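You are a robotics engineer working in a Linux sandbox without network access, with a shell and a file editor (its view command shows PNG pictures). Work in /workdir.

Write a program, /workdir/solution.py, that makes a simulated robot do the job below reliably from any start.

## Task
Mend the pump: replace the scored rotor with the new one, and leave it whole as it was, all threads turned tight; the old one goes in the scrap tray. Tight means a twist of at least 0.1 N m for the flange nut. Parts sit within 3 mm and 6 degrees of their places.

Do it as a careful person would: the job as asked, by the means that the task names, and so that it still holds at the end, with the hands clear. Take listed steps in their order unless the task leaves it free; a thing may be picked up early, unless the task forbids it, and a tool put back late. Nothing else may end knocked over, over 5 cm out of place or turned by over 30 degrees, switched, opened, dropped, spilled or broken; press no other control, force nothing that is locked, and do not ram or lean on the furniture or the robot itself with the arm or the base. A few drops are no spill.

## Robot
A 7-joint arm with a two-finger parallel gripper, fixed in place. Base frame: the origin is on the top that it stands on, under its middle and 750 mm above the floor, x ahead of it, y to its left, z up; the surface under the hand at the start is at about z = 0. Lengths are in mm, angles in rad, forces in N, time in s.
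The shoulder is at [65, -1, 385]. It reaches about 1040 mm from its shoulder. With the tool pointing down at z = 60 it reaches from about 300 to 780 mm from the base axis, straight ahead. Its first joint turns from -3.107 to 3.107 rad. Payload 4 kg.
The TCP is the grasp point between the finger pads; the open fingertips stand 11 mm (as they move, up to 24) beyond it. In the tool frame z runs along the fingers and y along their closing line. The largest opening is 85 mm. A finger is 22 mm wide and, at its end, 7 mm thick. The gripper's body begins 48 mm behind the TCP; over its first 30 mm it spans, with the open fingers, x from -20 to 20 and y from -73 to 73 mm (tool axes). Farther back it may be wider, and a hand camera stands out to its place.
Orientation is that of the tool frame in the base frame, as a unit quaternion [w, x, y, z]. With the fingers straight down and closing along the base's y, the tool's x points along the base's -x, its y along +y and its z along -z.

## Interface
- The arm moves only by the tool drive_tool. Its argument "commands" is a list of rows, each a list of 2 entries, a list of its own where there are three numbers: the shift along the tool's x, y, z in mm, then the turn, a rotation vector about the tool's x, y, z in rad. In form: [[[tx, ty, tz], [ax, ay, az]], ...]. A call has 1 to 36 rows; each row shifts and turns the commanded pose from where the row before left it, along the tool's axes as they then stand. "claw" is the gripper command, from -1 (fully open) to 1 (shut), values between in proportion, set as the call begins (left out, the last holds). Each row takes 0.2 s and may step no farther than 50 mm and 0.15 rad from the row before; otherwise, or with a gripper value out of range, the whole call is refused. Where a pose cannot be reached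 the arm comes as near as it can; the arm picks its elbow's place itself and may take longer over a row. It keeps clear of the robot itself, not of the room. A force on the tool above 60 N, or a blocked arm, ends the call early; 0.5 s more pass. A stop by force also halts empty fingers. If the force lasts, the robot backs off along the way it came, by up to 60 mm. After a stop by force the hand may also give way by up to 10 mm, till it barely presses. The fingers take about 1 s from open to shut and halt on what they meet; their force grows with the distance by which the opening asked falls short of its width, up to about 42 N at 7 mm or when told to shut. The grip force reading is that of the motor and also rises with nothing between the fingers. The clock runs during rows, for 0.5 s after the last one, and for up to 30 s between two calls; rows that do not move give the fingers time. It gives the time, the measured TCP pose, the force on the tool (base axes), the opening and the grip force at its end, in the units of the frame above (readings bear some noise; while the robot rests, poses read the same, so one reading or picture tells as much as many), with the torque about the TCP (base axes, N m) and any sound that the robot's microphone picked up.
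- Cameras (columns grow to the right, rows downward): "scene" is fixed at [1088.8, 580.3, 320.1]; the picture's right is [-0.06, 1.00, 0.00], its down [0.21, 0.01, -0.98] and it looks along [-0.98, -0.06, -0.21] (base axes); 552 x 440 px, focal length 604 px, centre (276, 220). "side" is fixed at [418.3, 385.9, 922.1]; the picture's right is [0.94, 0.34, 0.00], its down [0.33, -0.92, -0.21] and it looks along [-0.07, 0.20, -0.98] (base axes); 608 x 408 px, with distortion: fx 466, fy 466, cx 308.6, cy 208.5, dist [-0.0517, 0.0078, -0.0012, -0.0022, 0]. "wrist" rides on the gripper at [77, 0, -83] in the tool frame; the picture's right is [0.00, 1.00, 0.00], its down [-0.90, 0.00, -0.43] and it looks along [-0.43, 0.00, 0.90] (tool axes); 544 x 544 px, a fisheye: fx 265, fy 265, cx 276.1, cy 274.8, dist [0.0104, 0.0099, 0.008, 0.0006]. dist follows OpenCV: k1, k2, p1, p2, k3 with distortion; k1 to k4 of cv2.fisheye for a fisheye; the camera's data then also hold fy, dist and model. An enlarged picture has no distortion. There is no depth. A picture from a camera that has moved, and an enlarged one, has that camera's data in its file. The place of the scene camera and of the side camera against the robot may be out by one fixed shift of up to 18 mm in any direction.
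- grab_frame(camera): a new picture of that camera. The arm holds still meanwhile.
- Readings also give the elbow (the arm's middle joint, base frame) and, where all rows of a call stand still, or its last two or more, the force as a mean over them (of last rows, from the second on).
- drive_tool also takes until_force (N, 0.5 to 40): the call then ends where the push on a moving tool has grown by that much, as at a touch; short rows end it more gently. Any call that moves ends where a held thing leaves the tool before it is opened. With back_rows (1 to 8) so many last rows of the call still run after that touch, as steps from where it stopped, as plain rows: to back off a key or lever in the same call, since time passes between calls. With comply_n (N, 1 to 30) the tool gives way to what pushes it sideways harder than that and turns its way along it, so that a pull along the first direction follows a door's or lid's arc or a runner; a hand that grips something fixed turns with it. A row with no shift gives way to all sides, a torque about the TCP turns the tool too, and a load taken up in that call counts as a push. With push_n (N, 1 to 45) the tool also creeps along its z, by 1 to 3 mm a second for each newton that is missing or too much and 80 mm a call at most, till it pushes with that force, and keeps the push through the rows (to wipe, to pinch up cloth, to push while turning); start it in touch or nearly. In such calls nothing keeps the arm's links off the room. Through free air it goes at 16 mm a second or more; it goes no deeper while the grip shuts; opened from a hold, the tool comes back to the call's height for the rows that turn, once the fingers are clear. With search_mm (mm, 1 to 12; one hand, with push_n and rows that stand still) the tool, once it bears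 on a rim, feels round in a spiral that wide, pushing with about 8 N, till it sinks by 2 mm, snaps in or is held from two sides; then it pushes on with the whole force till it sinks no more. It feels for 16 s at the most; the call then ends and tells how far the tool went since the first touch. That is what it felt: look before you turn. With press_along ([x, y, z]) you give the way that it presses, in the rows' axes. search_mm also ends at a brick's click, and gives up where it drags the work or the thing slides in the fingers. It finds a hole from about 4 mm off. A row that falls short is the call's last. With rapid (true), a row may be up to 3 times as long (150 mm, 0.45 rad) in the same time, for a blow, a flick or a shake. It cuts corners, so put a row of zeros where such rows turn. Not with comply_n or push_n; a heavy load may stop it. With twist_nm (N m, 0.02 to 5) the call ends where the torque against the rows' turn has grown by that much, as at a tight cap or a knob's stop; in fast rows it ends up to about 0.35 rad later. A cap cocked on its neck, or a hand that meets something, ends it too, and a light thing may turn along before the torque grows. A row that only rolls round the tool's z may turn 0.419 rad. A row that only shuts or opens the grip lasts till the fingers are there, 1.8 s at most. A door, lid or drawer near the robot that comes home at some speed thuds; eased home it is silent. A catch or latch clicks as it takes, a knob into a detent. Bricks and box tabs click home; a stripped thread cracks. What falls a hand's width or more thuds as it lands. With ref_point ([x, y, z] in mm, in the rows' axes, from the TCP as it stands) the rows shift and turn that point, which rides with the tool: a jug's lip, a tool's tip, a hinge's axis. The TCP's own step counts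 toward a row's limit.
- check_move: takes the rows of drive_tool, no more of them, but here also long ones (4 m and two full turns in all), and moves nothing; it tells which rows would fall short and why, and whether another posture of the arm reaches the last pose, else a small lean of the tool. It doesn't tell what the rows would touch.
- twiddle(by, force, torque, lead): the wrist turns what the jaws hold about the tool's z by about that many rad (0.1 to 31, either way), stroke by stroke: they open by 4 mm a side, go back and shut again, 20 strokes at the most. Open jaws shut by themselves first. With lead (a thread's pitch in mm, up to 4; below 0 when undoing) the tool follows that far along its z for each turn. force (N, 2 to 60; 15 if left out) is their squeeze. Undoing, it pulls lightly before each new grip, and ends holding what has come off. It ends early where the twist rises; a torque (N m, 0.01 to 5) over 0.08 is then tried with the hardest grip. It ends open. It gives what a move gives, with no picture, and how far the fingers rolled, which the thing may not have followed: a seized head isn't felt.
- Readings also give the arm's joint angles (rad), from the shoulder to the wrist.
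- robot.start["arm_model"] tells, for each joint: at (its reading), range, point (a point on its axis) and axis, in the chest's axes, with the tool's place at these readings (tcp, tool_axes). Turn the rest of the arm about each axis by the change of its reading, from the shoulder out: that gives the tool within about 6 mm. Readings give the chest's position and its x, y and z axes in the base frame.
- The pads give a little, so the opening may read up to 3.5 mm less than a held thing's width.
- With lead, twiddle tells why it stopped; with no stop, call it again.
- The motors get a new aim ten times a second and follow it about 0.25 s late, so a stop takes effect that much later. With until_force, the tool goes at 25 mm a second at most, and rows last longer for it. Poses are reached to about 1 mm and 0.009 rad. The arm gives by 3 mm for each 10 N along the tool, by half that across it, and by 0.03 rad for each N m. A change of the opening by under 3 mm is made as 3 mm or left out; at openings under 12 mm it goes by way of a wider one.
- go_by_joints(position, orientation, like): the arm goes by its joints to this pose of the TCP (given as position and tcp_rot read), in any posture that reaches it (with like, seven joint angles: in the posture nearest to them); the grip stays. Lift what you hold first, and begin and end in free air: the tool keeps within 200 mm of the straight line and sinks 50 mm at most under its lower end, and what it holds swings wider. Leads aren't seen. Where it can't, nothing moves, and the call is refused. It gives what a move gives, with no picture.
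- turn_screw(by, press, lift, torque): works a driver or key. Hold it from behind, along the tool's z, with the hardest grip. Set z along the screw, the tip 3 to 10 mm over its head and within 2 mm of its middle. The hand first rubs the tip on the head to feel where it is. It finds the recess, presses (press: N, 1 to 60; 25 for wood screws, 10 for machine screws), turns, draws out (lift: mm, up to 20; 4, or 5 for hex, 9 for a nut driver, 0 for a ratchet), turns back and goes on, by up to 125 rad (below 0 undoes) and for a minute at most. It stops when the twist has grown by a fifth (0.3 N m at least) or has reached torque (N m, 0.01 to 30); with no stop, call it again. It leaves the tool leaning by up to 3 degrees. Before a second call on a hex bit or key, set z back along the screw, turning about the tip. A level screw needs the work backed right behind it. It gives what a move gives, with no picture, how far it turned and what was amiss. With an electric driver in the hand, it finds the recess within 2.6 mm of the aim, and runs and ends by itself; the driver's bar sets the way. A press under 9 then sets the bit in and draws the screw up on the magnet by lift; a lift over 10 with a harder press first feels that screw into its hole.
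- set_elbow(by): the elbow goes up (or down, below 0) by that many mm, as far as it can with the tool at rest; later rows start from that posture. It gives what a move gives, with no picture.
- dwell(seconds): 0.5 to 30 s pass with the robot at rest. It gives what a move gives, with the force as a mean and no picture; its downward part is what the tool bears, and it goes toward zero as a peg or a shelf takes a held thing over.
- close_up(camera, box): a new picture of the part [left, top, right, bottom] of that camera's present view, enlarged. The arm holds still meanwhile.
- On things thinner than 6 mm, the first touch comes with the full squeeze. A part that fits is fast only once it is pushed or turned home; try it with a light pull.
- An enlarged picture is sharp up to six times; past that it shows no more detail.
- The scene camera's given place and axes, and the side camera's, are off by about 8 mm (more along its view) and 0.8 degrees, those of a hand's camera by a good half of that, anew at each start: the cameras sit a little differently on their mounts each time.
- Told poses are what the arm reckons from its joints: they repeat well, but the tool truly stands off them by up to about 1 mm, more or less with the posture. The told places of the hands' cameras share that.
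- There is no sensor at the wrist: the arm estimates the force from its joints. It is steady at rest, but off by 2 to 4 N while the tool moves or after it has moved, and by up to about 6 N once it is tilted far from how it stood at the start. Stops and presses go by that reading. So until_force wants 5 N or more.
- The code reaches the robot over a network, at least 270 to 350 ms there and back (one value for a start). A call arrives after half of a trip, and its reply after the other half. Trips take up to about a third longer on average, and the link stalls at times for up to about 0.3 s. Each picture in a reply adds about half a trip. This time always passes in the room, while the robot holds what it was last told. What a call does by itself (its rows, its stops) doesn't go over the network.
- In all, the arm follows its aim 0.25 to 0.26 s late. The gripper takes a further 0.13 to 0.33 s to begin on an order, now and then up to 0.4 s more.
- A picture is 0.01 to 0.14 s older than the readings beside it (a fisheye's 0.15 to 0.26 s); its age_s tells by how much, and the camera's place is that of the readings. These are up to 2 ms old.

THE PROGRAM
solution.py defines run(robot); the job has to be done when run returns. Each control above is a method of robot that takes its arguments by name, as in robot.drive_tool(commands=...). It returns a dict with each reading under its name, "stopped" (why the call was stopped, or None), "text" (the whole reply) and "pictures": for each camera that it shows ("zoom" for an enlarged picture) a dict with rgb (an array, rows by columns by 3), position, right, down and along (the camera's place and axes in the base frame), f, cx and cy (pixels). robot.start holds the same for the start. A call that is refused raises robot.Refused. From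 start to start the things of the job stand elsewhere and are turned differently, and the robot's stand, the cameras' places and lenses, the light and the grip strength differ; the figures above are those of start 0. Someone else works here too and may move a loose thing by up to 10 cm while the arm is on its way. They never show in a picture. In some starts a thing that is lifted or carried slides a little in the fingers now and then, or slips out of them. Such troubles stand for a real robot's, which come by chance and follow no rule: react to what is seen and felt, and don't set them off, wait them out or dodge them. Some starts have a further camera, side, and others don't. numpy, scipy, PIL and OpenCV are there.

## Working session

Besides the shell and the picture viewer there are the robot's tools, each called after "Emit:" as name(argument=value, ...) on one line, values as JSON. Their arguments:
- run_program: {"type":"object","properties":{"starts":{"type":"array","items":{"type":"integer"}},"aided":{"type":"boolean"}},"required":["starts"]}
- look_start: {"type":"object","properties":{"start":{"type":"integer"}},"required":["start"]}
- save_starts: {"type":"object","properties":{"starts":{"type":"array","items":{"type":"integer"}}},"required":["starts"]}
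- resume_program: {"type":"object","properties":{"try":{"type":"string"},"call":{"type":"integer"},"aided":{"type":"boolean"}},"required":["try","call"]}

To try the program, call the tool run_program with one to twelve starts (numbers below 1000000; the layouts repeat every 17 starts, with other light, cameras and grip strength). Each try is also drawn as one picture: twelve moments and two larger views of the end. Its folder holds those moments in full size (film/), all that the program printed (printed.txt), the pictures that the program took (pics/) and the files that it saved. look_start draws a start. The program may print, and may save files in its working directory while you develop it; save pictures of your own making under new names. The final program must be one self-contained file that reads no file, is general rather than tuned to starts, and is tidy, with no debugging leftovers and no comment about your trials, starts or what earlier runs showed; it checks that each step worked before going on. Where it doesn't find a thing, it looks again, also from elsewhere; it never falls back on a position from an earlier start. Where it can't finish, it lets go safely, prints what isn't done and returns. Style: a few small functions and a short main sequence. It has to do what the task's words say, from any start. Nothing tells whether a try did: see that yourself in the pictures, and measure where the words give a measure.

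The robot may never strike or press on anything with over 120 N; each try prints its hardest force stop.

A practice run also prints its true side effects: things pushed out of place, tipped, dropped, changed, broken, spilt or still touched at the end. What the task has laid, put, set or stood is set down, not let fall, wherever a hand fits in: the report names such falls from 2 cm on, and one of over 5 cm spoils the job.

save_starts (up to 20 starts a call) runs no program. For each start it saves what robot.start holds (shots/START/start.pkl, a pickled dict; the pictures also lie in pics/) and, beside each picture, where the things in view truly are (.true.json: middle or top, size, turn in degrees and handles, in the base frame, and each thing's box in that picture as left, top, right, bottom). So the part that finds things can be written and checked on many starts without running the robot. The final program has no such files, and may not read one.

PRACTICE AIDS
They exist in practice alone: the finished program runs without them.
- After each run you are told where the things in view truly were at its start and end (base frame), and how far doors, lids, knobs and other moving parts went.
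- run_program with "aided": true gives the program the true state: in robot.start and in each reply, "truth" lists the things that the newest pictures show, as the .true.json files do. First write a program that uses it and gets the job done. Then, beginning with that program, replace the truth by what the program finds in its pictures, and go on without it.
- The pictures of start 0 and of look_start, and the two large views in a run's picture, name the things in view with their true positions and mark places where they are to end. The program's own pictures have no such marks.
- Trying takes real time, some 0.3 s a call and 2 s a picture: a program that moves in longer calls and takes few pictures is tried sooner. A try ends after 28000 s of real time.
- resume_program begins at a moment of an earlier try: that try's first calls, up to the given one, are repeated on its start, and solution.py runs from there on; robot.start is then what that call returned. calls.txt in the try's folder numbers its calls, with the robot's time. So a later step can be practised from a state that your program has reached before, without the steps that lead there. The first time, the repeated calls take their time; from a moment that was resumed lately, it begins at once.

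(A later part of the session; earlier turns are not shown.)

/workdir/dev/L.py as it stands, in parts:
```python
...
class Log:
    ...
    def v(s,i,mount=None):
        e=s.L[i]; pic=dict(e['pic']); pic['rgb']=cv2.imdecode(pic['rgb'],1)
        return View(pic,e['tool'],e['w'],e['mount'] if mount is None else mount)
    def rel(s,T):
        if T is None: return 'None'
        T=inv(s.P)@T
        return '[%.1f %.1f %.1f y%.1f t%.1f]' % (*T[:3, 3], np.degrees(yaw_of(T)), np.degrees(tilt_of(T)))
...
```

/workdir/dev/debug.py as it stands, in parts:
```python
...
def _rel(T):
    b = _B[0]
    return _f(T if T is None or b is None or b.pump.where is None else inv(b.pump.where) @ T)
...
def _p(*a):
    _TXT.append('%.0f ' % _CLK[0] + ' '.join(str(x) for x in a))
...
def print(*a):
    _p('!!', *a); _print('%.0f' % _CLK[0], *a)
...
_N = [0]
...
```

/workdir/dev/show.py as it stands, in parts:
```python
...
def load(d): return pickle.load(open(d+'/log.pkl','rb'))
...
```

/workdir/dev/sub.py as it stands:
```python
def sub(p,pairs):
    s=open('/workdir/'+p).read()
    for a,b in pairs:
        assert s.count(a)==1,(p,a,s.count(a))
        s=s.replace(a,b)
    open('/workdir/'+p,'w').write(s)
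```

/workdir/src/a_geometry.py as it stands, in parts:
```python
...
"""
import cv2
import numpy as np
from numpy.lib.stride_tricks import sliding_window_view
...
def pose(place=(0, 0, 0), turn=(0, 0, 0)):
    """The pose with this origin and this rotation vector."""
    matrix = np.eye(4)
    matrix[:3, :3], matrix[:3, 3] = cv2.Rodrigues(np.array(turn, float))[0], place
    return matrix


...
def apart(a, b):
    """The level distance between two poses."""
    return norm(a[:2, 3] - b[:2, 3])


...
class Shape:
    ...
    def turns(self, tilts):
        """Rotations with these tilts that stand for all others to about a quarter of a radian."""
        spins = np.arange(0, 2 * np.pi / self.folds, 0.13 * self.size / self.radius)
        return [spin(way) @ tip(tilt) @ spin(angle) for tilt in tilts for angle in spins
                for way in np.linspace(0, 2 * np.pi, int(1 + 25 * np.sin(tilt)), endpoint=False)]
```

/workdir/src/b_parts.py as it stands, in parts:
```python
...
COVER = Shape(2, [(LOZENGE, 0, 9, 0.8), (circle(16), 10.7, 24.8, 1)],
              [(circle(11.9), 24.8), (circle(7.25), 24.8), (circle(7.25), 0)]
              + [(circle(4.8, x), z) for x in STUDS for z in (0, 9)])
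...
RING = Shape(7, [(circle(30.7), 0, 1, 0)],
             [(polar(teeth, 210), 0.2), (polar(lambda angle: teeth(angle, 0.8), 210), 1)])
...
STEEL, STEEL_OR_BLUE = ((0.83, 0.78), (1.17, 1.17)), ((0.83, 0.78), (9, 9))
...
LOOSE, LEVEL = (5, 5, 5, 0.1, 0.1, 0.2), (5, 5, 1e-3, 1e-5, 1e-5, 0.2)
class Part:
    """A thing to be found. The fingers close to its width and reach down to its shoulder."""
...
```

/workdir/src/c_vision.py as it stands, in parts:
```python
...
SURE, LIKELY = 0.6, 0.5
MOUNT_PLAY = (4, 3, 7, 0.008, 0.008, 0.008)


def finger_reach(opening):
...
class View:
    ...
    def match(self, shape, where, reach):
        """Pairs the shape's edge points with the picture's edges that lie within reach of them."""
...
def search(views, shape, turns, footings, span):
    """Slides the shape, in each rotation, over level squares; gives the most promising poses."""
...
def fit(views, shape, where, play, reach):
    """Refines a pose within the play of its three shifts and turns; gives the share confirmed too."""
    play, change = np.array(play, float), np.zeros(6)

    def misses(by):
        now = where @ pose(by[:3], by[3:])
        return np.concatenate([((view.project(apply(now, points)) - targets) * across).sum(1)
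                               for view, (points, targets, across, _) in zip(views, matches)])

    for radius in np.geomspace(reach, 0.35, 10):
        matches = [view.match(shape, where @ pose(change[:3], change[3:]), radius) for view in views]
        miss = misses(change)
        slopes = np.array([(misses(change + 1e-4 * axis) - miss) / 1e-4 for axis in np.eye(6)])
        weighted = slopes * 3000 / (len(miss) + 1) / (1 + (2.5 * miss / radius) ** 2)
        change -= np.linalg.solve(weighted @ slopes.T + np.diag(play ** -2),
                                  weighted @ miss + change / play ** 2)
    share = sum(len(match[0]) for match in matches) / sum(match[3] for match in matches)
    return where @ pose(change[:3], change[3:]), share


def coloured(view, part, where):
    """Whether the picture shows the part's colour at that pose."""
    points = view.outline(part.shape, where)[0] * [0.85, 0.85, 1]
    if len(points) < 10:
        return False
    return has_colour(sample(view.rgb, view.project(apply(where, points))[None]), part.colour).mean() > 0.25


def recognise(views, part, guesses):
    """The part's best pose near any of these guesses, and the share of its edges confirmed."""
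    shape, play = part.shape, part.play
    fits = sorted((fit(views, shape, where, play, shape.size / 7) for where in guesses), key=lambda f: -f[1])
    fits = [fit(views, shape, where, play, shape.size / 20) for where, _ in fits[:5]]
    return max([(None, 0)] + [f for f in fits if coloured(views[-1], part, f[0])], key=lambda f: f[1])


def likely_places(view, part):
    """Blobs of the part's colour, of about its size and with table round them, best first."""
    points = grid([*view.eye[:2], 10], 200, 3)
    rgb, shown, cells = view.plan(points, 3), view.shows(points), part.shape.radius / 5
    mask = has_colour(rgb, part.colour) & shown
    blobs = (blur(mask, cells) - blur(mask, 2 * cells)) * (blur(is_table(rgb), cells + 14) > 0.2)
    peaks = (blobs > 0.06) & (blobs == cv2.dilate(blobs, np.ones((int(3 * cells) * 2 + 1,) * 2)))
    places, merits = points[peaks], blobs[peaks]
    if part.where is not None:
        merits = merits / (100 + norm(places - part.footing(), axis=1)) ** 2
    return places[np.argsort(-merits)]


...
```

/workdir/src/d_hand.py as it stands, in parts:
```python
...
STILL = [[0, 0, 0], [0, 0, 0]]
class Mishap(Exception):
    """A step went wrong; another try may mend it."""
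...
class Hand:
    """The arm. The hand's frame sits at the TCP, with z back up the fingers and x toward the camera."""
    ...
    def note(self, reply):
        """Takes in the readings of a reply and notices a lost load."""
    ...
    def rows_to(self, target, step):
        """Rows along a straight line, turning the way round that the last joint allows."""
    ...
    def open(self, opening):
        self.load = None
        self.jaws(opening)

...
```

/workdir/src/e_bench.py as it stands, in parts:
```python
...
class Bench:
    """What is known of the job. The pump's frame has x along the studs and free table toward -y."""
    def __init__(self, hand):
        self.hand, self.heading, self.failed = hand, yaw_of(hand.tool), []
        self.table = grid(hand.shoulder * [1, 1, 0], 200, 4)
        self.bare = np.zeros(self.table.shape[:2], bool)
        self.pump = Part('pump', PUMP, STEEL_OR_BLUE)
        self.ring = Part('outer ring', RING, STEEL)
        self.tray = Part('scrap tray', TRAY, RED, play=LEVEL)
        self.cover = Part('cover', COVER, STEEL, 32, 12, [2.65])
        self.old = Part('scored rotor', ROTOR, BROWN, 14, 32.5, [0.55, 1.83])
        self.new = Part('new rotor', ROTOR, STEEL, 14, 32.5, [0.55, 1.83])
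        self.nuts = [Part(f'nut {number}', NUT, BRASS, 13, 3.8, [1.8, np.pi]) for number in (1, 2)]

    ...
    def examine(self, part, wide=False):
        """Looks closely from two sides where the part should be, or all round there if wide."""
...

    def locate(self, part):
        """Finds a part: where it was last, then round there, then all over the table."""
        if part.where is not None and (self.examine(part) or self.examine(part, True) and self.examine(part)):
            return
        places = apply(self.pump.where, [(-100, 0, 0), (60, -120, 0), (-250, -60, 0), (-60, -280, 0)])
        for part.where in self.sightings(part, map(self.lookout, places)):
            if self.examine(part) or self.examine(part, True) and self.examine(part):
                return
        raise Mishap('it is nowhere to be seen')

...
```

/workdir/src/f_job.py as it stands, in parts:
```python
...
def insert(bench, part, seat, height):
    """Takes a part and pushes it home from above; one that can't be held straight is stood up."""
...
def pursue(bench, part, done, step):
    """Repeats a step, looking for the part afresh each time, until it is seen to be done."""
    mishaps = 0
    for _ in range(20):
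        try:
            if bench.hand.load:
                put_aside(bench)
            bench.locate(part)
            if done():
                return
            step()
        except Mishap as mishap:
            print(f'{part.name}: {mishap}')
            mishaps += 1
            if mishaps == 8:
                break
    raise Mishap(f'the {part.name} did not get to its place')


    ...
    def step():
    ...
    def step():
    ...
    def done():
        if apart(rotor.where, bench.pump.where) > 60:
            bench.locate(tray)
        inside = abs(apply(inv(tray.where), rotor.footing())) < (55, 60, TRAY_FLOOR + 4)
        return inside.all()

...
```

View /workdir/pics/m.png

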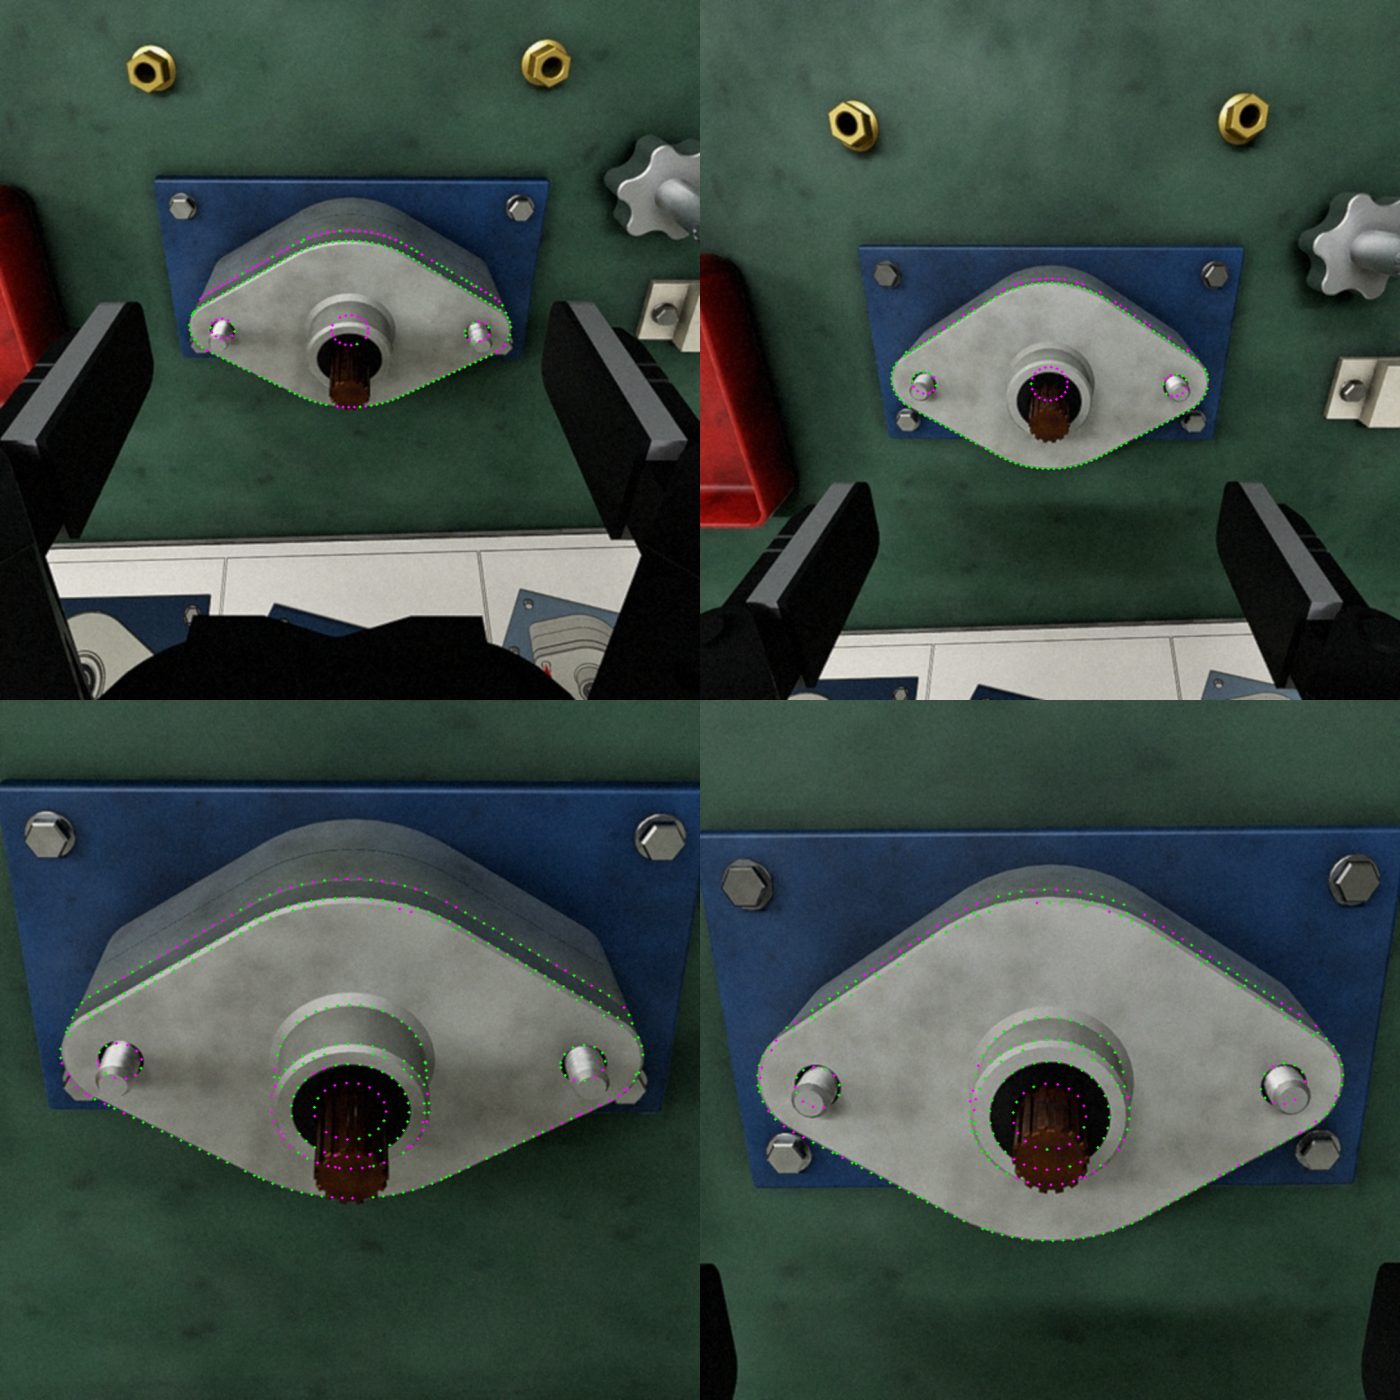

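```bash
cd /workdir; python3 - <<'E'
import sys; sys.path.insert(0,'dev')
from sub import sub
s=open('src/c_vision.py').read()
a=s.index('def recognise('); b=s.index('def likely_places(')
s=s[:a]+'''def recognise(views, part, guesses):
    """The pose near any of these guesses that explains most, and the share of its edges confirmed."""
    for reach, keep in ((part.shape.size / 7, 5), (part.shape.size / 20, 1)):
        fits = [fit(views, part.shape, where, part.play, reach) for where in guesses]
        fits = sorted((found for found in fits if coloured(views[-1], part, found.where)),
                      key=lambda found: found.edges * (0.35 - found.share))[:keep]
        guesses = [found.where for found in fits]
    return fits[0][:2] if fits else (None, 0)


'''+s[b:]
open('src/c_vision.py','w').write(s)
sub('src/c_vision.py',[("""    share = sum(len(match[0]) for match in matches) / sum(match[3] for match in matches)
    return where @ pose(change[:3], change[3:]), share
""","""    edges = sum(match[3] for match in matches)
    return Fit(where @ pose(change[:3], change[3:]), sum(len(match[0]) for match in matches) / edges, edges)
"""),("MOUNT_PLAY = (4, 3, 7, 0.008, 0.008, 0.008)\n","MOUNT_PLAY = (4, 3, 7, 0.008, 0.008, 0.008)\nFit = namedtuple('Fit', 'where share edges')\n")])
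sub('src/a_geometry.py',[("import cv2\n","from collections import namedtuple\n\nimport cv2\n")])
sub('src/e_bench.py',[("RING, STEEL)","RING, STEEL, play=LEVEL)"),("32, 12, [2.65])","32, 12, [2.65, np.pi])"),
("""    def locate(self, part):
        \"\"\"Finds a part: where it was last, then round there, then all over the table.\"\"\"
        if part.where is not None and (self.examine(part) or self.examine(part, True) and self.examine(part)):
            return
""","""    def confirm(self, part, doubt=False):
        \"\"\"Whether the part is at or near its noted place; in doubt, the look all round comes first.\"\"\"
        if not doubt and self.examine(part):
            return True
        self.examine(part, wide=True)
        return self.examine(part)

    def locate(self, part, doubt=False):
        \"\"\"Finds a part: about where it was last, else anywhere on the table.\"\"\"
        if part.where is not None and self.confirm(part, doubt):
            return
"""),
("            if self.examine(part) or self.examine(part, True) and self.examine(part):\n","            if self.confirm(part):\n")])
sub('src/f_job.py',[("""    mishaps = 0
    for _ in range(20):""","""    mishaps, doubt = 0, False
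    for _ in range(24):"""),("""            bench.locate(part)
            if done():
                return
            step()
""","""            bench.locate(part, doubt)
            if done():
                return
            doubt = False
            step()
"""),("            mishaps += 1\n","            mishaps, doubt = mishaps + 1, True\n")])
E
cat > dev/drop.py <<'E'


# ======== practice only: let go of loads at random points of their way
_rng = [None]; _dropped = set(); _plan = [None]; _P_DROP = 0.7
_travel = Bench.travel
def _travel2(self, target):
    hand = self.hand
    if _rng[0] is None: _rng[0] = np.random.default_rng(int(abs(hand.lens.rgb.astype(float).sum())) % 2**31)
    if hand.load:
        key = (hand.load.name, sum('DONE' in t for t in _TXT))
        if key not in _dropped:
            _dropped.add(key)
            if _rng[0].random() < _P_DROP:
                _plan[0] = _rng[0].uniform(0.1, 1) * (apart(hand.tool, target) + 60)
    try: _travel(self, target)
    finally: _plan[0] = None
Bench.travel = _travel2
_go = Hand.go
def _go2(self, target, step=35, touch=0):
    if _plan[0] is not None and self.load:
        d = norm(target[:3, 3] - self.aim[:3, 3])
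        if d < _plan[0]: _plan[0] -= d
        else:
            rows = self.rows_to(target, step); n = max(1, int(len(rows) * _plan[0] / d)); _plan[0] = None
            for i in range(0, n, 36): self.note(self.robot.drive_tool(commands=rows[i:min(n, i + 36)]))
            _p(' DROP', self.load.name, _rel(self.load.where), 'call', _N[0])
            self.load = None
            self.note(self.robot.drive_tool(commands=(rows[n:n + 2] or [STILL]), claw=1 - 2 * (self.opening + 12) / 85))
            self.aim = self.tool
            raise Mishap('dropped on purpose')
    return _go(self, target, step, touch)
Hand.go = _go2
E
cat > dev/u5.py <<'E'
import sys; sys.path.insert(0,'dev')
from L import *
b=Log('017_start2'); part=Part('c',COVER,STEEL,32,12,[2.65,np.pi])
vs=[b.v(50),b.v(51)]; fo,span=b.L[51]['res'][0][3:]
W,s=recognise(vs,part,search(vs,COVER,COVER.turns([0,*part.rests]),fo,span)); print(b.rel(W),s)
part=Part('c',RING,STEEL,play=LEVEL)
for n in (0,1,3,5,7,8,10,12,13,15,16):
    b=Log(f'017_start{n}')
    for i,e in enumerate(b.L):
        for nm,(T,s),ids,fo,span in e['res']:
            if 'ring' in nm:
                vs=[b.v(i)]; W,s2=recognise(vs,part,search(vs,RING,RING.turns([0]),fo,span)); print(n,b.rel(T),'%.2f'%s,b.rel(W),'%.2f'%s2)
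E
OMP_NUM_THREADS=1 python3 dev/u5.py
```

```text
[-0.0 -0.2 36.1 y-0.5 t0.1] 0.6747503566333809
0 [-3.2 -0.4 37.0 y-50.8 t4.3] 0.76 [-3.3 0.3 35.0 y0.2 t0.0] 0.77
0 [-3.2 -0.4 36.8 y-50.8 t4.1] 0.76 [-3.3 0.3 35.0 y-51.3 t0.0] 0.80
0 [-3.6 -1.1 36.6 y-50.8 t3.7] 0.76 [-3.7 -0.4 35.0 y-51.3 t0.0] 0.82
0 [-3.7 -1.0 36.8 y-50.7 t3.9] 0.76 [-3.9 -0.3 35.0 y-51.3 t0.0] 0.81
1 [-2.8 -0.4 37.8 y-51.1 t2.9] 0.72 [-3.0 0.2 35.0 y-0.0 t0.0] 0.85
3 [-2.5 -0.2 37.6 y-0.6 t0.9] 0.75 [-2.9 0.1 35.0 y-51.4 t0.0] 0.84
5 [-2.8 -0.4 37.1 y-50.8 t2.7] 0.75 [-3.2 0.3 35.0 y0.1 t0.0] 0.77
7 [-2.8 -0.4 36.8 y-51.1 t1.2] 0.74 [-2.9 0.2 35.0 y-51.4 t0.0] 0.87
8 [-2.7 -0.2 37.3 y-0.8 t1.8] 0.76 [-3.1 0.1 35.0 y-0.0 t0.0] 0.89
10 [-2.7 0.1 35.5 y0.1 t0.1] 0.82 [-2.7 0.2 35.0 y0.1 t0.0] 0.82
12 [-2.6 -0.7 37.6 y-50.6 t3.5] 0.74 [-2.9 0.1 35.0 y0.2 t0.0] 0.82
13 [-2.8 0.2 35.3 y0.3 t1.6] 0.82 [-2.8 0.2 35.0 y0.3 t0.0] 0.77
15 [-2.9 -0.3 35.0 y-0.3 t0.6] 0.85 [-2.9 -0.3 35.0 y51.1 t0.0] 0.86
16 [-2.6 0.2 35.4 y-0.0 t2.1] 0.77 [-2.6 0.2 35.0 y-51.4 t0.0] 0.81
```

```bash
cd /workdir; ls; wc -l src/*.py; cat dev/build.py; cat dev/drop.py
```

```text
dev
pics
runs
shots
solution.py
src
start0
  158 src/a_geometry.py
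   60 src/b_parts.py
  233 src/c_vision.py
  131 src/d_hand.py
  145 src/e_bench.py
  331 src/f_job.py
 1058 total
import sys,glob
s=''.join(open(f).read() for f in sorted(glob.glob('/workdir/src/*.py')))
for extra in sys.argv[1:]: s+=open(f'/workdir/dev/{extra}.py').read()
compile(s,'s','exec'); open('/workdir/solution.py','w').write(s); print(len(s.split('\n')),'lines')


# ======== practice only: let go of loads at random points of their way
_rng = [None]; _dropped = set(); _plan = [None]; _P_DROP = 0.7
_travel = Bench.travel
def _travel2(self, target):
    hand = self.hand
    if _rng[0] is None: _rng[0] = np.random.default_rng(int(abs(hand.lens.rgb.astype(float).sum())) % 2**31)
    if hand.load:
        key = (hand.load.name, sum('DONE' in t for t in _TXT))
        if key not in _dropped:
            _dropped.add(key)
            if _rng[0].random() < _P_DROP:
                _plan[0] = _rng[0].uniform(0.1, 1) * (apart(hand.tool, target) + 60)
    try: _travel(self, target)
    finally: _plan[0] = None
Bench.travel = _travel2
_go = Hand.go
def _go2(self, target, step=35, touch=0):
    if _plan[0] is not None and self.load:
        d = norm(target[:3, 3] - self.aim[:3, 3])
        if d < _plan[0]: _plan[0] -= d
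        else:
            rows = self.rows_to(target, step); n = max(1, int(len(rows) * _plan[0] / d)); _plan[0] = None
            for i in range(0, n, 36): self.note(self.robot.drive_tool(commands=rows[i:min(n, i + 36)]))
            _p(' DROP', self.load.name, _rel(self.load.where), 'call', _N[0])
            self.load = None
            self.note(self.robot.drive_tool(commands=(rows[n:n + 2] or [STILL]), claw=1 - 2 * (self.opening + 12) / 85))
            self.aim = self.tool
            raise Mishap('dropped on purpose')
    return _go(self, target, step, touch)
Hand.go = _go2
```

```bash
cd /workdir; cat src/a_geometry.py src/b_parts.py src/c_vision.py
```

```text
"""Mend the pump: swap the scored rotor for the new one, guided by the hand camera.

Lengths are in mm and poses are 4 x 4 matrices in the base frame. A part's origin is the middle
of its foot and its z axis points up. Parts are found by fitting their edges to pictures.
"""
from collections import namedtuple

import cv2
import numpy as np
from numpy.lib.stride_tricks import sliding_window_view
from numpy.linalg import inv, norm
from scipy.optimize import least_squares
from scipy.spatial import KDTree
from scipy.spatial.transform import Rotation

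UP = np.array([0.0, 0.0, 1.0])


# ---------------------------------------------------------------- geometry

def pose(place=(0, 0, 0), turn=(0, 0, 0)):
    """The pose with this origin and this rotation vector."""
    matrix = np.eye(4)
    matrix[:3, :3], matrix[:3, 3] = cv2.Rodrigues(np.array(turn, float))[0], place
    return matrix


def shift(x=0.0, y=0.0, z=0.0):
    return pose((x, y, z))


def spin(angle):
    return pose(turn=(0, 0, angle))


def tip(angle):
    return pose(turn=(0, angle, 0))


def apply(matrix, points):
    return np.asarray(points) @ matrix[:3, :3].T + matrix[:3, 3]


def turn_of(matrix):
    return Rotation.from_matrix(matrix[:3, :3]).as_rotvec()


def wrap(angle, folds=1):
    """The smallest angle that looks the same on a thing with so many like sides."""
    return ((angle * folds + np.pi) % (2 * np.pi) - np.pi) / folds


def yaw_of(matrix):
    """The direction in which the x axis points, taken from the y axis so that a lean is ignored."""
    return np.arctan2(-matrix[0, 1], matrix[1, 1])


def tilt_of(matrix):
    return np.arccos(np.clip(matrix[2, 2], -1, 1))


def apart(a, b):
    """The level distance between two poses."""
    return norm(a[:2, 3] - b[:2, 3])


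def unit(vectors):
    return vectors / norm(vectors, axis=-1, keepdims=True)


# ---------------------------------------------------------------- shapes

def circle(radius, x=0.0, y=0.0, corners=48):
    angles = np.linspace(0, 2 * np.pi, corners, endpoint=False)
    return np.c_[x + radius * np.cos(angles), y + radius * np.sin(angles)]


def hull(*outlines):
    return cv2.convexHull(np.vstack(outlines).astype(np.float32))[:, 0].astype(float)


def slab(x, y, radius):
    """A rectangle with these half sides and round corners."""
    return hull(*(circle(radius, i * (x - radius), j * (y - radius), 16)
                  for i in (-1, 1) for j in (-1, 1)))


def inset(outline, by):
    sides = unit(np.roll(outline, -1, 0) - outline)
    before = np.roll(sides, 1, 0)
    mitre = (sides + before) / (1 + (sides * before).sum(1))[:, None]
    return outline + by * mitre[:, ::-1] * [-1, 1]


def trace(outline, z, spacing):
    """Evenly spaced points on a level outline, each followed by the line's direction."""
    sides = np.roll(outline, -1, 0) - outline
    ends = np.cumsum(norm(sides, axis=1))
    along = np.arange(spacing / 2, ends[-1], spacing)
    side = np.searchsorted(ends, along)
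    ways = unit(sides)[side]
    points = (outline + sides)[side] - ways * (ends[side] - along)[:, None]
    return np.c_[points, np.full(len(side), z), ways, np.zeros(len(side))]


class Shape:
    """Prisms (outline, foot, top, chamfer) and lines (outline, z), with so many like sides."""

    def __init__(self, folds, prisms, lines=()):
        self.folds, self.prisms = folds, prisms
        self.radius = max(norm(prism[0], axis=1).max() for prism in prisms)
        self.height = max(prism[2] for prism in prisms)
        self.size = np.hypot(self.radius, self.height / 2)
        self.spacing = self.radius ** 0.6 / 5
        lines = list(lines)
        for outline, foot, top, chamfer in prisms:
            lines += [(outline, foot), (outline, top - chamfer)]
            lines += [(inset(outline, chamfer), top)] if chamfer else []
        self.rims = np.vstack([trace(outline, z, self.spacing) for outline, z in lines])
        self.corner = np.array([-self.radius, -self.radius, 0]) - 1
        self.solid = np.zeros([int(4 * self.radius) + 5] * 2 + [int(2 * self.height) + 5], bool)
        for outline, foot, top, chamfer in prisms:
            face = np.zeros(self.solid.shape[:2], np.uint8)
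            cells = 2 * (inset(outline, 0.6) - self.corner[:2])
            cv2.fillPoly(face, [np.round(cells[:, ::-1]).astype(np.int32)], 1)
            self.solid[face > 0, int(2 * foot) + 3:int(2 * top) + 2] = True

    def contains(self, points):
        cells = np.clip(2 * (points - self.corner) + 0.5, 0, np.array(self.solid.shape) - 1)
        return self.solid[tuple(np.moveaxis(cells.astype(int), -1, 0))]

    def edges(self, eye):
        """The points, with their directions, on the edges that are seen from this place."""
        found = [self.rims]
        for outline, foot, top, chamfer in self.prisms:
            sides = unit(np.roll(outline, -1, 0) - outline)
            faces = (sides[:, ::-1] * [1, -1] * (eye[:2] - outline)).sum(1) > 0
            sharp = (sides * np.roll(sides, 1, 0)).sum(1) < 0.7
            corners = outline[(faces != np.roll(faces, 1)) | (faces & sharp)]
            levels = np.arange(foot + self.spacing / 2, top - chamfer, self.spacing)
            found += [[*corner, z, *UP] for corner in corners for z in levels]
        edges = np.vstack(found)
        steps = 1 + 1.6 * self.size * np.linspace(0, 1, 30)[:, None, None] ** 1.6
        edges = edges[~self.contains(edges[:, :3] + steps * unit(eye - edges[:, :3])).any(0)]
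        return edges[:, :3], edges[:, 3:]

    def footing(self, where):
        """The point under the shape's middle at the height of its lowest edge."""
        lowest = apply(where, self.rims[:, :3])[:, 2].min()
        return np.r_[apply(where, UP * self.height / 2)[:2], lowest]

    def turns(self, tilts):
        """Rotations with these tilts that stand for all others to about a quarter of a radian."""
        spins = np.arange(0, 2 * np.pi / self.folds, 0.13 * self.size / self.radius)
        return [spin(way) @ tip(tilt) @ spin(angle) for tilt in tilts for angle in spins
                for way in np.linspace(0, 2 * np.pi, int(1 + 25 * np.sin(tilt)), endpoint=False)]


def polar(radius_at, corners):
    angles = np.linspace(0, 2 * np.pi, corners, endpoint=False)
    return radius_at(angles)[:, None] * circle(1, corners=corners)


def lobes(angle):
    return 18.5 - 2.9 * np.cos(6 * angle) + 0.3 * np.cos(12 * angle) + 0.15 * np.cos(18 * angle)


def teeth(angle, wider=0.0):
    """The ring's inside: seven round teeth, one of them on the x axis."""
    off = wrap(angle, 7)
    half_chord = np.sqrt(np.maximum((7.1 - wider) ** 2 - (26.1 * np.sin(off)) ** 2, 0))
    return np.where(half_chord > 0, 26.1 * np.cos(off) - half_chord, np.inf).clip(0, 25.25 + wider)


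def nut_prisms(x=0.0, z=0.0):
    hexagon = circle(7.47, corners=6)[:, ::-1] * [-1, 1]
    return [(circle(8.6, x), z, z + 1.4, 0), (hexagon + [x, 0], z + 2.5, z + 11, 0.5)]


STUDS = (-50, 50)
ROTOR_SEAT, BODY_TOP, COVER_TOP, STUD_TOP, TRAY_FLOOR = 13, 36, 45, 53.5, 4
PITCH, NUT_HANG = 1.25, 28.3

LOZENGE = hull(circle(39.9, corners=96), *(circle(13, x) for x in STUDS))
PLATE = (slab(84, 48, 1), 0, 5, 0.7)
NUT = Shape(6, nut_prisms(), [(circle(4.4), 11), (circle(3.8), 10.5), (circle(4.4), 0)])
COVER = Shape(2, [(LOZENGE, 0, 9, 0.8), (circle(16), 10.7, 24.8, 1)],
              [(circle(11.9), 24.8), (circle(7.25), 24.8), (circle(7.25), 0)]
              + [(circle(4.8, x), z) for x in STUDS for z in (0, 9)])
ROTOR = Shape(6, [(circle(6.4), 0, 8, 0), (polar(lobes, 120), 8.6, 22.2, 0.6), (circle(7), 22.2, 65.2, 0)])
RING = Shape(7, [(circle(30.7), 0, 1, 0)],
             [(polar(teeth, 210), 0.2), (polar(lambda angle: teeth(angle, 0.8), 210), 1)])
BODY = Shape(2, [PLATE, (LOZENGE, 5, BODY_TOP, 0)] + [(circle(4, x), BODY_TOP, STUD_TOP, 0.8) for x in STUDS])
PUMP = Shape(2, [PLATE, (LOZENGE, 5, COVER_TOP, 0.8), (circle(16), 46.7, 60.8, 1), (circle(7), 61, 78.2, 0)]
             + [prism for x in STUDS for prism in nut_prisms(x, COVER_TOP)], [(circle(11.9), 60.8)])
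TRAY = Shape(2, [(slab(60, 65, 10), 0, 31, 0)])

# Colours, as bounds on green / red and on blue / green.
BRASS, BROWN = ((0.66, 0), (1.1, 0.64)), ((0.33, 0), (0.66, 0.76))
STEEL, STEEL_OR_BLUE = ((0.83, 0.78), (1.17, 1.17)), ((0.83, 0.78), (9, 9))
RED = ((0, 0.7), (0.55, 9))

# How far a fit may shift and turn a guess.
LOOSE, LEVEL = (5, 5, 5, 0.1, 0.1, 0.2), (5, 5, 1e-3, 1e-5, 1e-5, 0.2)


class Part:
    """A thing to be found. The fingers close to its width and reach down to its shoulder."""

    def __init__(self, name, shape, colour, width=0.0, shoulder=0.0, rests=(), play=LOOSE):
        self.name, self.shape, self.colour = name, shape, colour
        self.width, self.shoulder, self.rests, self.play = width, shoulder, rests, play
        self.where = None

    def footing(self):
        return self.shape.footing(self.where)


# ---------------------------------------------------------------- pictures

CAMERA = (77, 0, 83)
SURE, LIKELY = 0.6, 0.5
MOUNT_PLAY = (4, 3, 7, 0.008, 0.008, 0.008)
Fit = namedtuple('Fit', 'where share edges')


def finger_reach(opening):
    """How far the fingertips stand beyond the TCP."""
    return 24.6 - 13.6 * (opening / 85) ** 2.6


def in_hand(points, opening):
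    """Which points, given in the hand's frame, lie within its fingers or its body."""
    x, side, back = points[..., 0], abs(points[..., 1]), points[..., 2] + finger_reach(opening) + 1
    gap = side - opening / 2
    fingers = (back > 0) & (gap > -0.7) & (gap < 9 + 0.6 * back) & (abs(x) < 12.5 + back / 8)
    return fingers | ((back > 68) & (side < 75) & (x > -45) & (x < 110))


def edge_field(rgb):
    """Colour gradients as complex numbers, squared so that either side may be the brighter."""
    soft = cv2.GaussianBlur(np.sqrt(rgb.astype(np.float32) + 8), (0, 0), 0.9)
    slope = cv2.Sobel(soft, -1, 1, 0) + 1j * cv2.Sobel(soft, -1, 0, 1)
    return ((slope / 8) ** 2).sum(2).astype(np.complex64)


def is_table(rgb):
    red, green, blue = np.moveaxis(rgb + 5.0, -1, 0)
    return (green ** 2 > 1.13 * red * blue) & (green > red) & (green > 0.92 * blue) & (green < 1.5 * blue)


def has_colour(rgb, colour):
    ratios = (rgb[..., 1:] + 5.0) / (rgb[..., :2] + 5.0)
    return ((ratios > colour[0]) & (ratios < colour[1])).all(-1) & (rgb.max(-1) > 40) & ~is_table(rgb)


def blur(mask, cells):
    return cv2.GaussianBlur(mask.astype(np.float32), (0, 0), cells)


def sample(image, pixels):
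    return cv2.remap(image, pixels.astype(np.float32), None, cv2.INTER_LINEAR)


class View:
    """A picture of the hand camera, with the hand's pose and the error of the camera's mount."""

    def __init__(self, picture, tool, opening, mount):
        self.picture, self.rgb, self.tool, self.opening = picture, picture['rgb'], tool, opening
        self.told = pose((apply(tool, CAMERA) + picture['position']) / 2)
        self.told[:3, :3] = np.transpose([picture[axis] for axis in ('right', 'down', 'along')])
        self.field = edge_field(self.rgb)[..., None].view(np.float32)
        self.floor = -np.inf
        self.remount(mount)

    def remount(self, mount):
        seat = self.tool @ shift(*CAMERA)
        camera = seat @ pose(mount[:3], mount[3:]) @ inv(seat) @ self.told
        self.eye, self.to_camera = camera[:3, 3], inv(camera)

    def project(self, points):
        lens, local = self.picture, apply(self.to_camera, points)
        off_axis = norm(local[..., :2], axis=-1, keepdims=True) + 1e-9
        angle = np.arctan2(off_axis, local[..., 2:])
        if lens.get('model') == 'fisheye':
            radius = angle * np.polyval([*lens['dist'][::-1], 1], angle ** 2)
        else:
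            radius = np.tan(np.minimum(angle, 1.5))
        return local[..., :2] / off_axis * radius * lens['f'] + [lens['cx'], lens['cy']]

    def shows(self, points):
        """Which points lie inside the picture, above its floor and not behind the hand."""
        pixels = self.project(points)
        shown = ((pixels > 3) & (pixels < np.array(self.rgb.shape[1::-1]) - 4)).all(-1)
        shown &= points[..., 2] > self.floor
        eye, rays = apply(inv(self.tool), self.eye), (points - self.eye) @ self.tool[:3, :3]
        for x in (12, 4, -4, -12):
            part_way = (x - eye[0]) / np.minimum(rays[..., :1], -1e-6)
            shown &= (part_way[..., 0] > 1) | ~in_hand(eye + part_way * rays, self.opening)
        return shown

    def scale(self, point):
        """Pixels for each mm at this point."""
        return self.picture['f'] / norm(point - self.eye)

    def plan(self, points, step):
        """The colours at a grid of points with this step."""
        soft = blur(self.rgb, max(0.4 * step * self.scale(points.mean((0, 1))), 0.1))
        return sample(soft, self.project(points))

    def at_level(self, points, z):
        """Where the lines of sight through these points meet a level."""
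        rays = points - self.eye
        return self.eye + rays * (z - self.eye[2]) / rays[..., 2:]

    def outline(self, shape, where):
        """The shape's edges that this picture shows, evenly spread, as points and directions."""
        points, ways = shape.edges(apply(inv(where), self.eye))
        placed = apply(where, points)
        shown = np.flatnonzero(self.shows(placed))
        cells = np.round(self.project(placed[shown]) / self.scale(where[:3, 3]) / shape.spacing)
        shown = shown[np.unique(cells @ [1, 1j], return_index=True)[1]]
        return points[shown], ways[shown]

    def match(self, shape, where, reach):
        """Pairs the shape's edge points with the picture's edges that lie within reach of them."""
        points, ways = self.outline(shape, where)
        if len(points) < 10:
            return np.zeros((0, 3)), np.zeros((0, 2)), np.zeros((0, 2)), 10
        pixels = self.project(apply(where, points))
        across = unit(self.project(apply(where, points + 0.01 * ways)) - pixels)[:, ::-1] * [1, -1]
        scale = self.scale(where[:3, 3])
        span = max(reach * scale, 1.2)
        offsets = np.arange(-np.ceil(span), np.ceil(span) + 0.1, 0.5)
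        field = sample(self.field, pixels[:, None] + offsets[:, None] * across[:, None]) @ [1, 1j]
        power = (field * (across @ [1, -1j])[:, None] ** 2).real
        left, mid, right = (np.sqrt(power.clip(0))[:, i:len(offsets) - 2 + i] for i in range(3))
        peaks = (mid > left) & (mid >= right) & (mid > 0.07) & (power > 0.8 * abs(field))[:, 1:-1]
        merit = peaks * np.minimum(mid, 0.4) * np.exp(-2 * (offsets[1:-1] / span) ** 2)
        best = np.arange(len(points)), merit.argmax(1)
        bend = np.minimum(left[best] - 2 * mid[best] + right[best], -1e-6)
        offset = offsets[best[1] + 1] + (left[best] - right[best]) / bend / 4
        found = (merit[best] > 0) & (abs(offset) < span)
        targets = pixels + offset[:, None] * across
        return points[found], targets[found], across[found] / scale, len(points)


def grid(middle, half, step):
    """A level square of points round the middle; rows run along y and columns along x."""
    line = step * np.arange(-half, half + 1)
    return np.dstack([*np.meshgrid(line, line), np.zeros((len(line),) * 2)]) + middle


def search(views, shape, turns, footings, span):
    """Slides the shape, in each rotation, over level squares; gives the most promising poses."""
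    step = shape.size / 20
    slide, margin = int(span / step) + 1, 32
    matches = []
    for footing in footings:
        fields = {}
        for turn in turns:
            guess = pose(footing - shape.footing(turn)) @ turn
            score = np.zeros((2 * slide + 1,) * 2)
            for view in views:
                points, ways = view.outline(shape, guess)
                if len(points) < 10:
                    continue
                ends = apply(guess, [points, points + 0.01 * ways])
                level = 3 * round(np.median(ends[0, :, 2]) / 3)
                if (view, level) not in fields:
                    field = edge_field(view.plan(grid([*footing[:2], level], slide + margin, step), step))
                    fields[view, level] = sliding_window_view(field / (abs(field) + 0.1), score.shape)
                spots = (view.at_level(ends, level) - footing)[..., :2]
                cells = np.clip(np.round(spots[0] / step).astype(int) + margin, 0, 2 * margin)
                weights = -(unit(spots[1] - spots[0]) @ [1, -1j]).astype(np.complex64) ** 2
                windows = fields[view, level][cells[:, 1], cells[:, 0]]
                score += np.tensordot(weights, windows, 1).real / len(points)
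            row, column = np.unravel_index(score.argmax(), score.shape)
            matches.append((score.max(), shift((column - slide) * step, (row - slide) * step) @ guess))
    matches.sort(key=lambda match: -match[0])
    return [where for _, where in matches[:int(8 + 1.5 * len(matches) ** 0.5)]]


def fit(views, shape, where, play, reach):
    """Refines a pose within the play of its three shifts and turns; gives the share confirmed too."""
    play, change = np.array(play, float), np.zeros(6)

    def misses(by):
        now = where @ pose(by[:3], by[3:])
        return np.concatenate([((view.project(apply(now, points)) - targets) * across).sum(1)
                               for view, (points, targets, across, _) in zip(views, matches)])

    for radius in np.geomspace(reach, 0.35, 10):
        matches = [view.match(shape, where @ pose(change[:3], change[3:]), radius) for view in views]
        miss = misses(change)
        slopes = np.array([(misses(change + 1e-4 * axis) - miss) / 1e-4 for axis in np.eye(6)])
        weighted = slopes * 3000 / (len(miss) + 1) / (1 + (2.5 * miss / radius) ** 2)
        change -= np.linalg.solve(weighted @ slopes.T + np.diag(play ** -2),
                                  weighted @ miss + change / play ** 2)
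    edges = sum(match[3] for match in matches)
    return Fit(where @ pose(change[:3], change[3:]), sum(len(match[0]) for match in matches) / edges, edges)


def coloured(view, part, where):
    """Whether the picture shows the part's colour at that pose."""
    points = view.outline(part.shape, where)[0] * [0.85, 0.85, 1]
    if len(points) < 10:
        return False
    return has_colour(sample(view.rgb, view.project(apply(where, points))[None]), part.colour).mean() > 0.25


def recognise(views, part, guesses):
    """The pose near any of these guesses that explains most, and the share of its edges confirmed."""
    for reach, keep in ((part.shape.size / 7, 5), (part.shape.size / 20, 1)):
        fits = [fit(views, part.shape, where, part.play, reach) for where in guesses]
        fits = sorted((found for found in fits if coloured(views[-1], part, found.where)),
                      key=lambda found: found.edges * (0.35 - found.share))[:keep]
        guesses = [found.where for found in fits]
    return fits[0][:2] if fits else (None, 0)


def likely_places(view, part):
    """Blobs of the part's colour, of about its size and with table round them, best first."""
    points = grid([*view.eye[:2], 10], 200, 3)
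    rgb, shown, cells = view.plan(points, 3), view.shows(points), part.shape.radius / 5
    mask = has_colour(rgb, part.colour) & shown
    blobs = (blur(mask, cells) - blur(mask, 2 * cells)) * (blur(is_table(rgb), cells + 14) > 0.2)
    peaks = (blobs > 0.06) & (blobs == cv2.dilate(blobs, np.ones((int(3 * cells) * 2 + 1,) * 2)))
    places, merits = points[peaks], blobs[peaks]
    if part.where is not None:
        merits = merits / (100 + norm(places - part.footing(), axis=1)) ** 2
    return places[np.argsort(-merits)]


def solve_mount(views, sightings):
    """The error of the camera's mount that makes these sightings of the shut pump agree."""
    points = PUMP.rims[::8, :3]
    seen = [view.project(apply(where, points)) for view, where in zip(views, sightings)]

    def misses(x):
        where = pose((x[6], x[7], 0), (0, 0, x[8]))
        for view in views:
            view.remount(x[:6])
        errors = [(view.project(apply(where, points)) - pixels) / view.scale(where[:3, 3])
                  for view, pixels in zip(views, seen)]
        return np.r_[np.ravel(errors) / np.sqrt(len(points)), 0.1 * x[:6] / MOUNT_PLAY]

    start = np.r_[np.zeros(6), sightings[0][:2, 3], yaw_of(sightings[0])]
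    x = least_squares(misses, start, x_scale='jac').x
    return x[:6], pose((x[6], x[7], 0), (0, 0, x[8])), norm(misses(x)) / np.sqrt(len(views))
```

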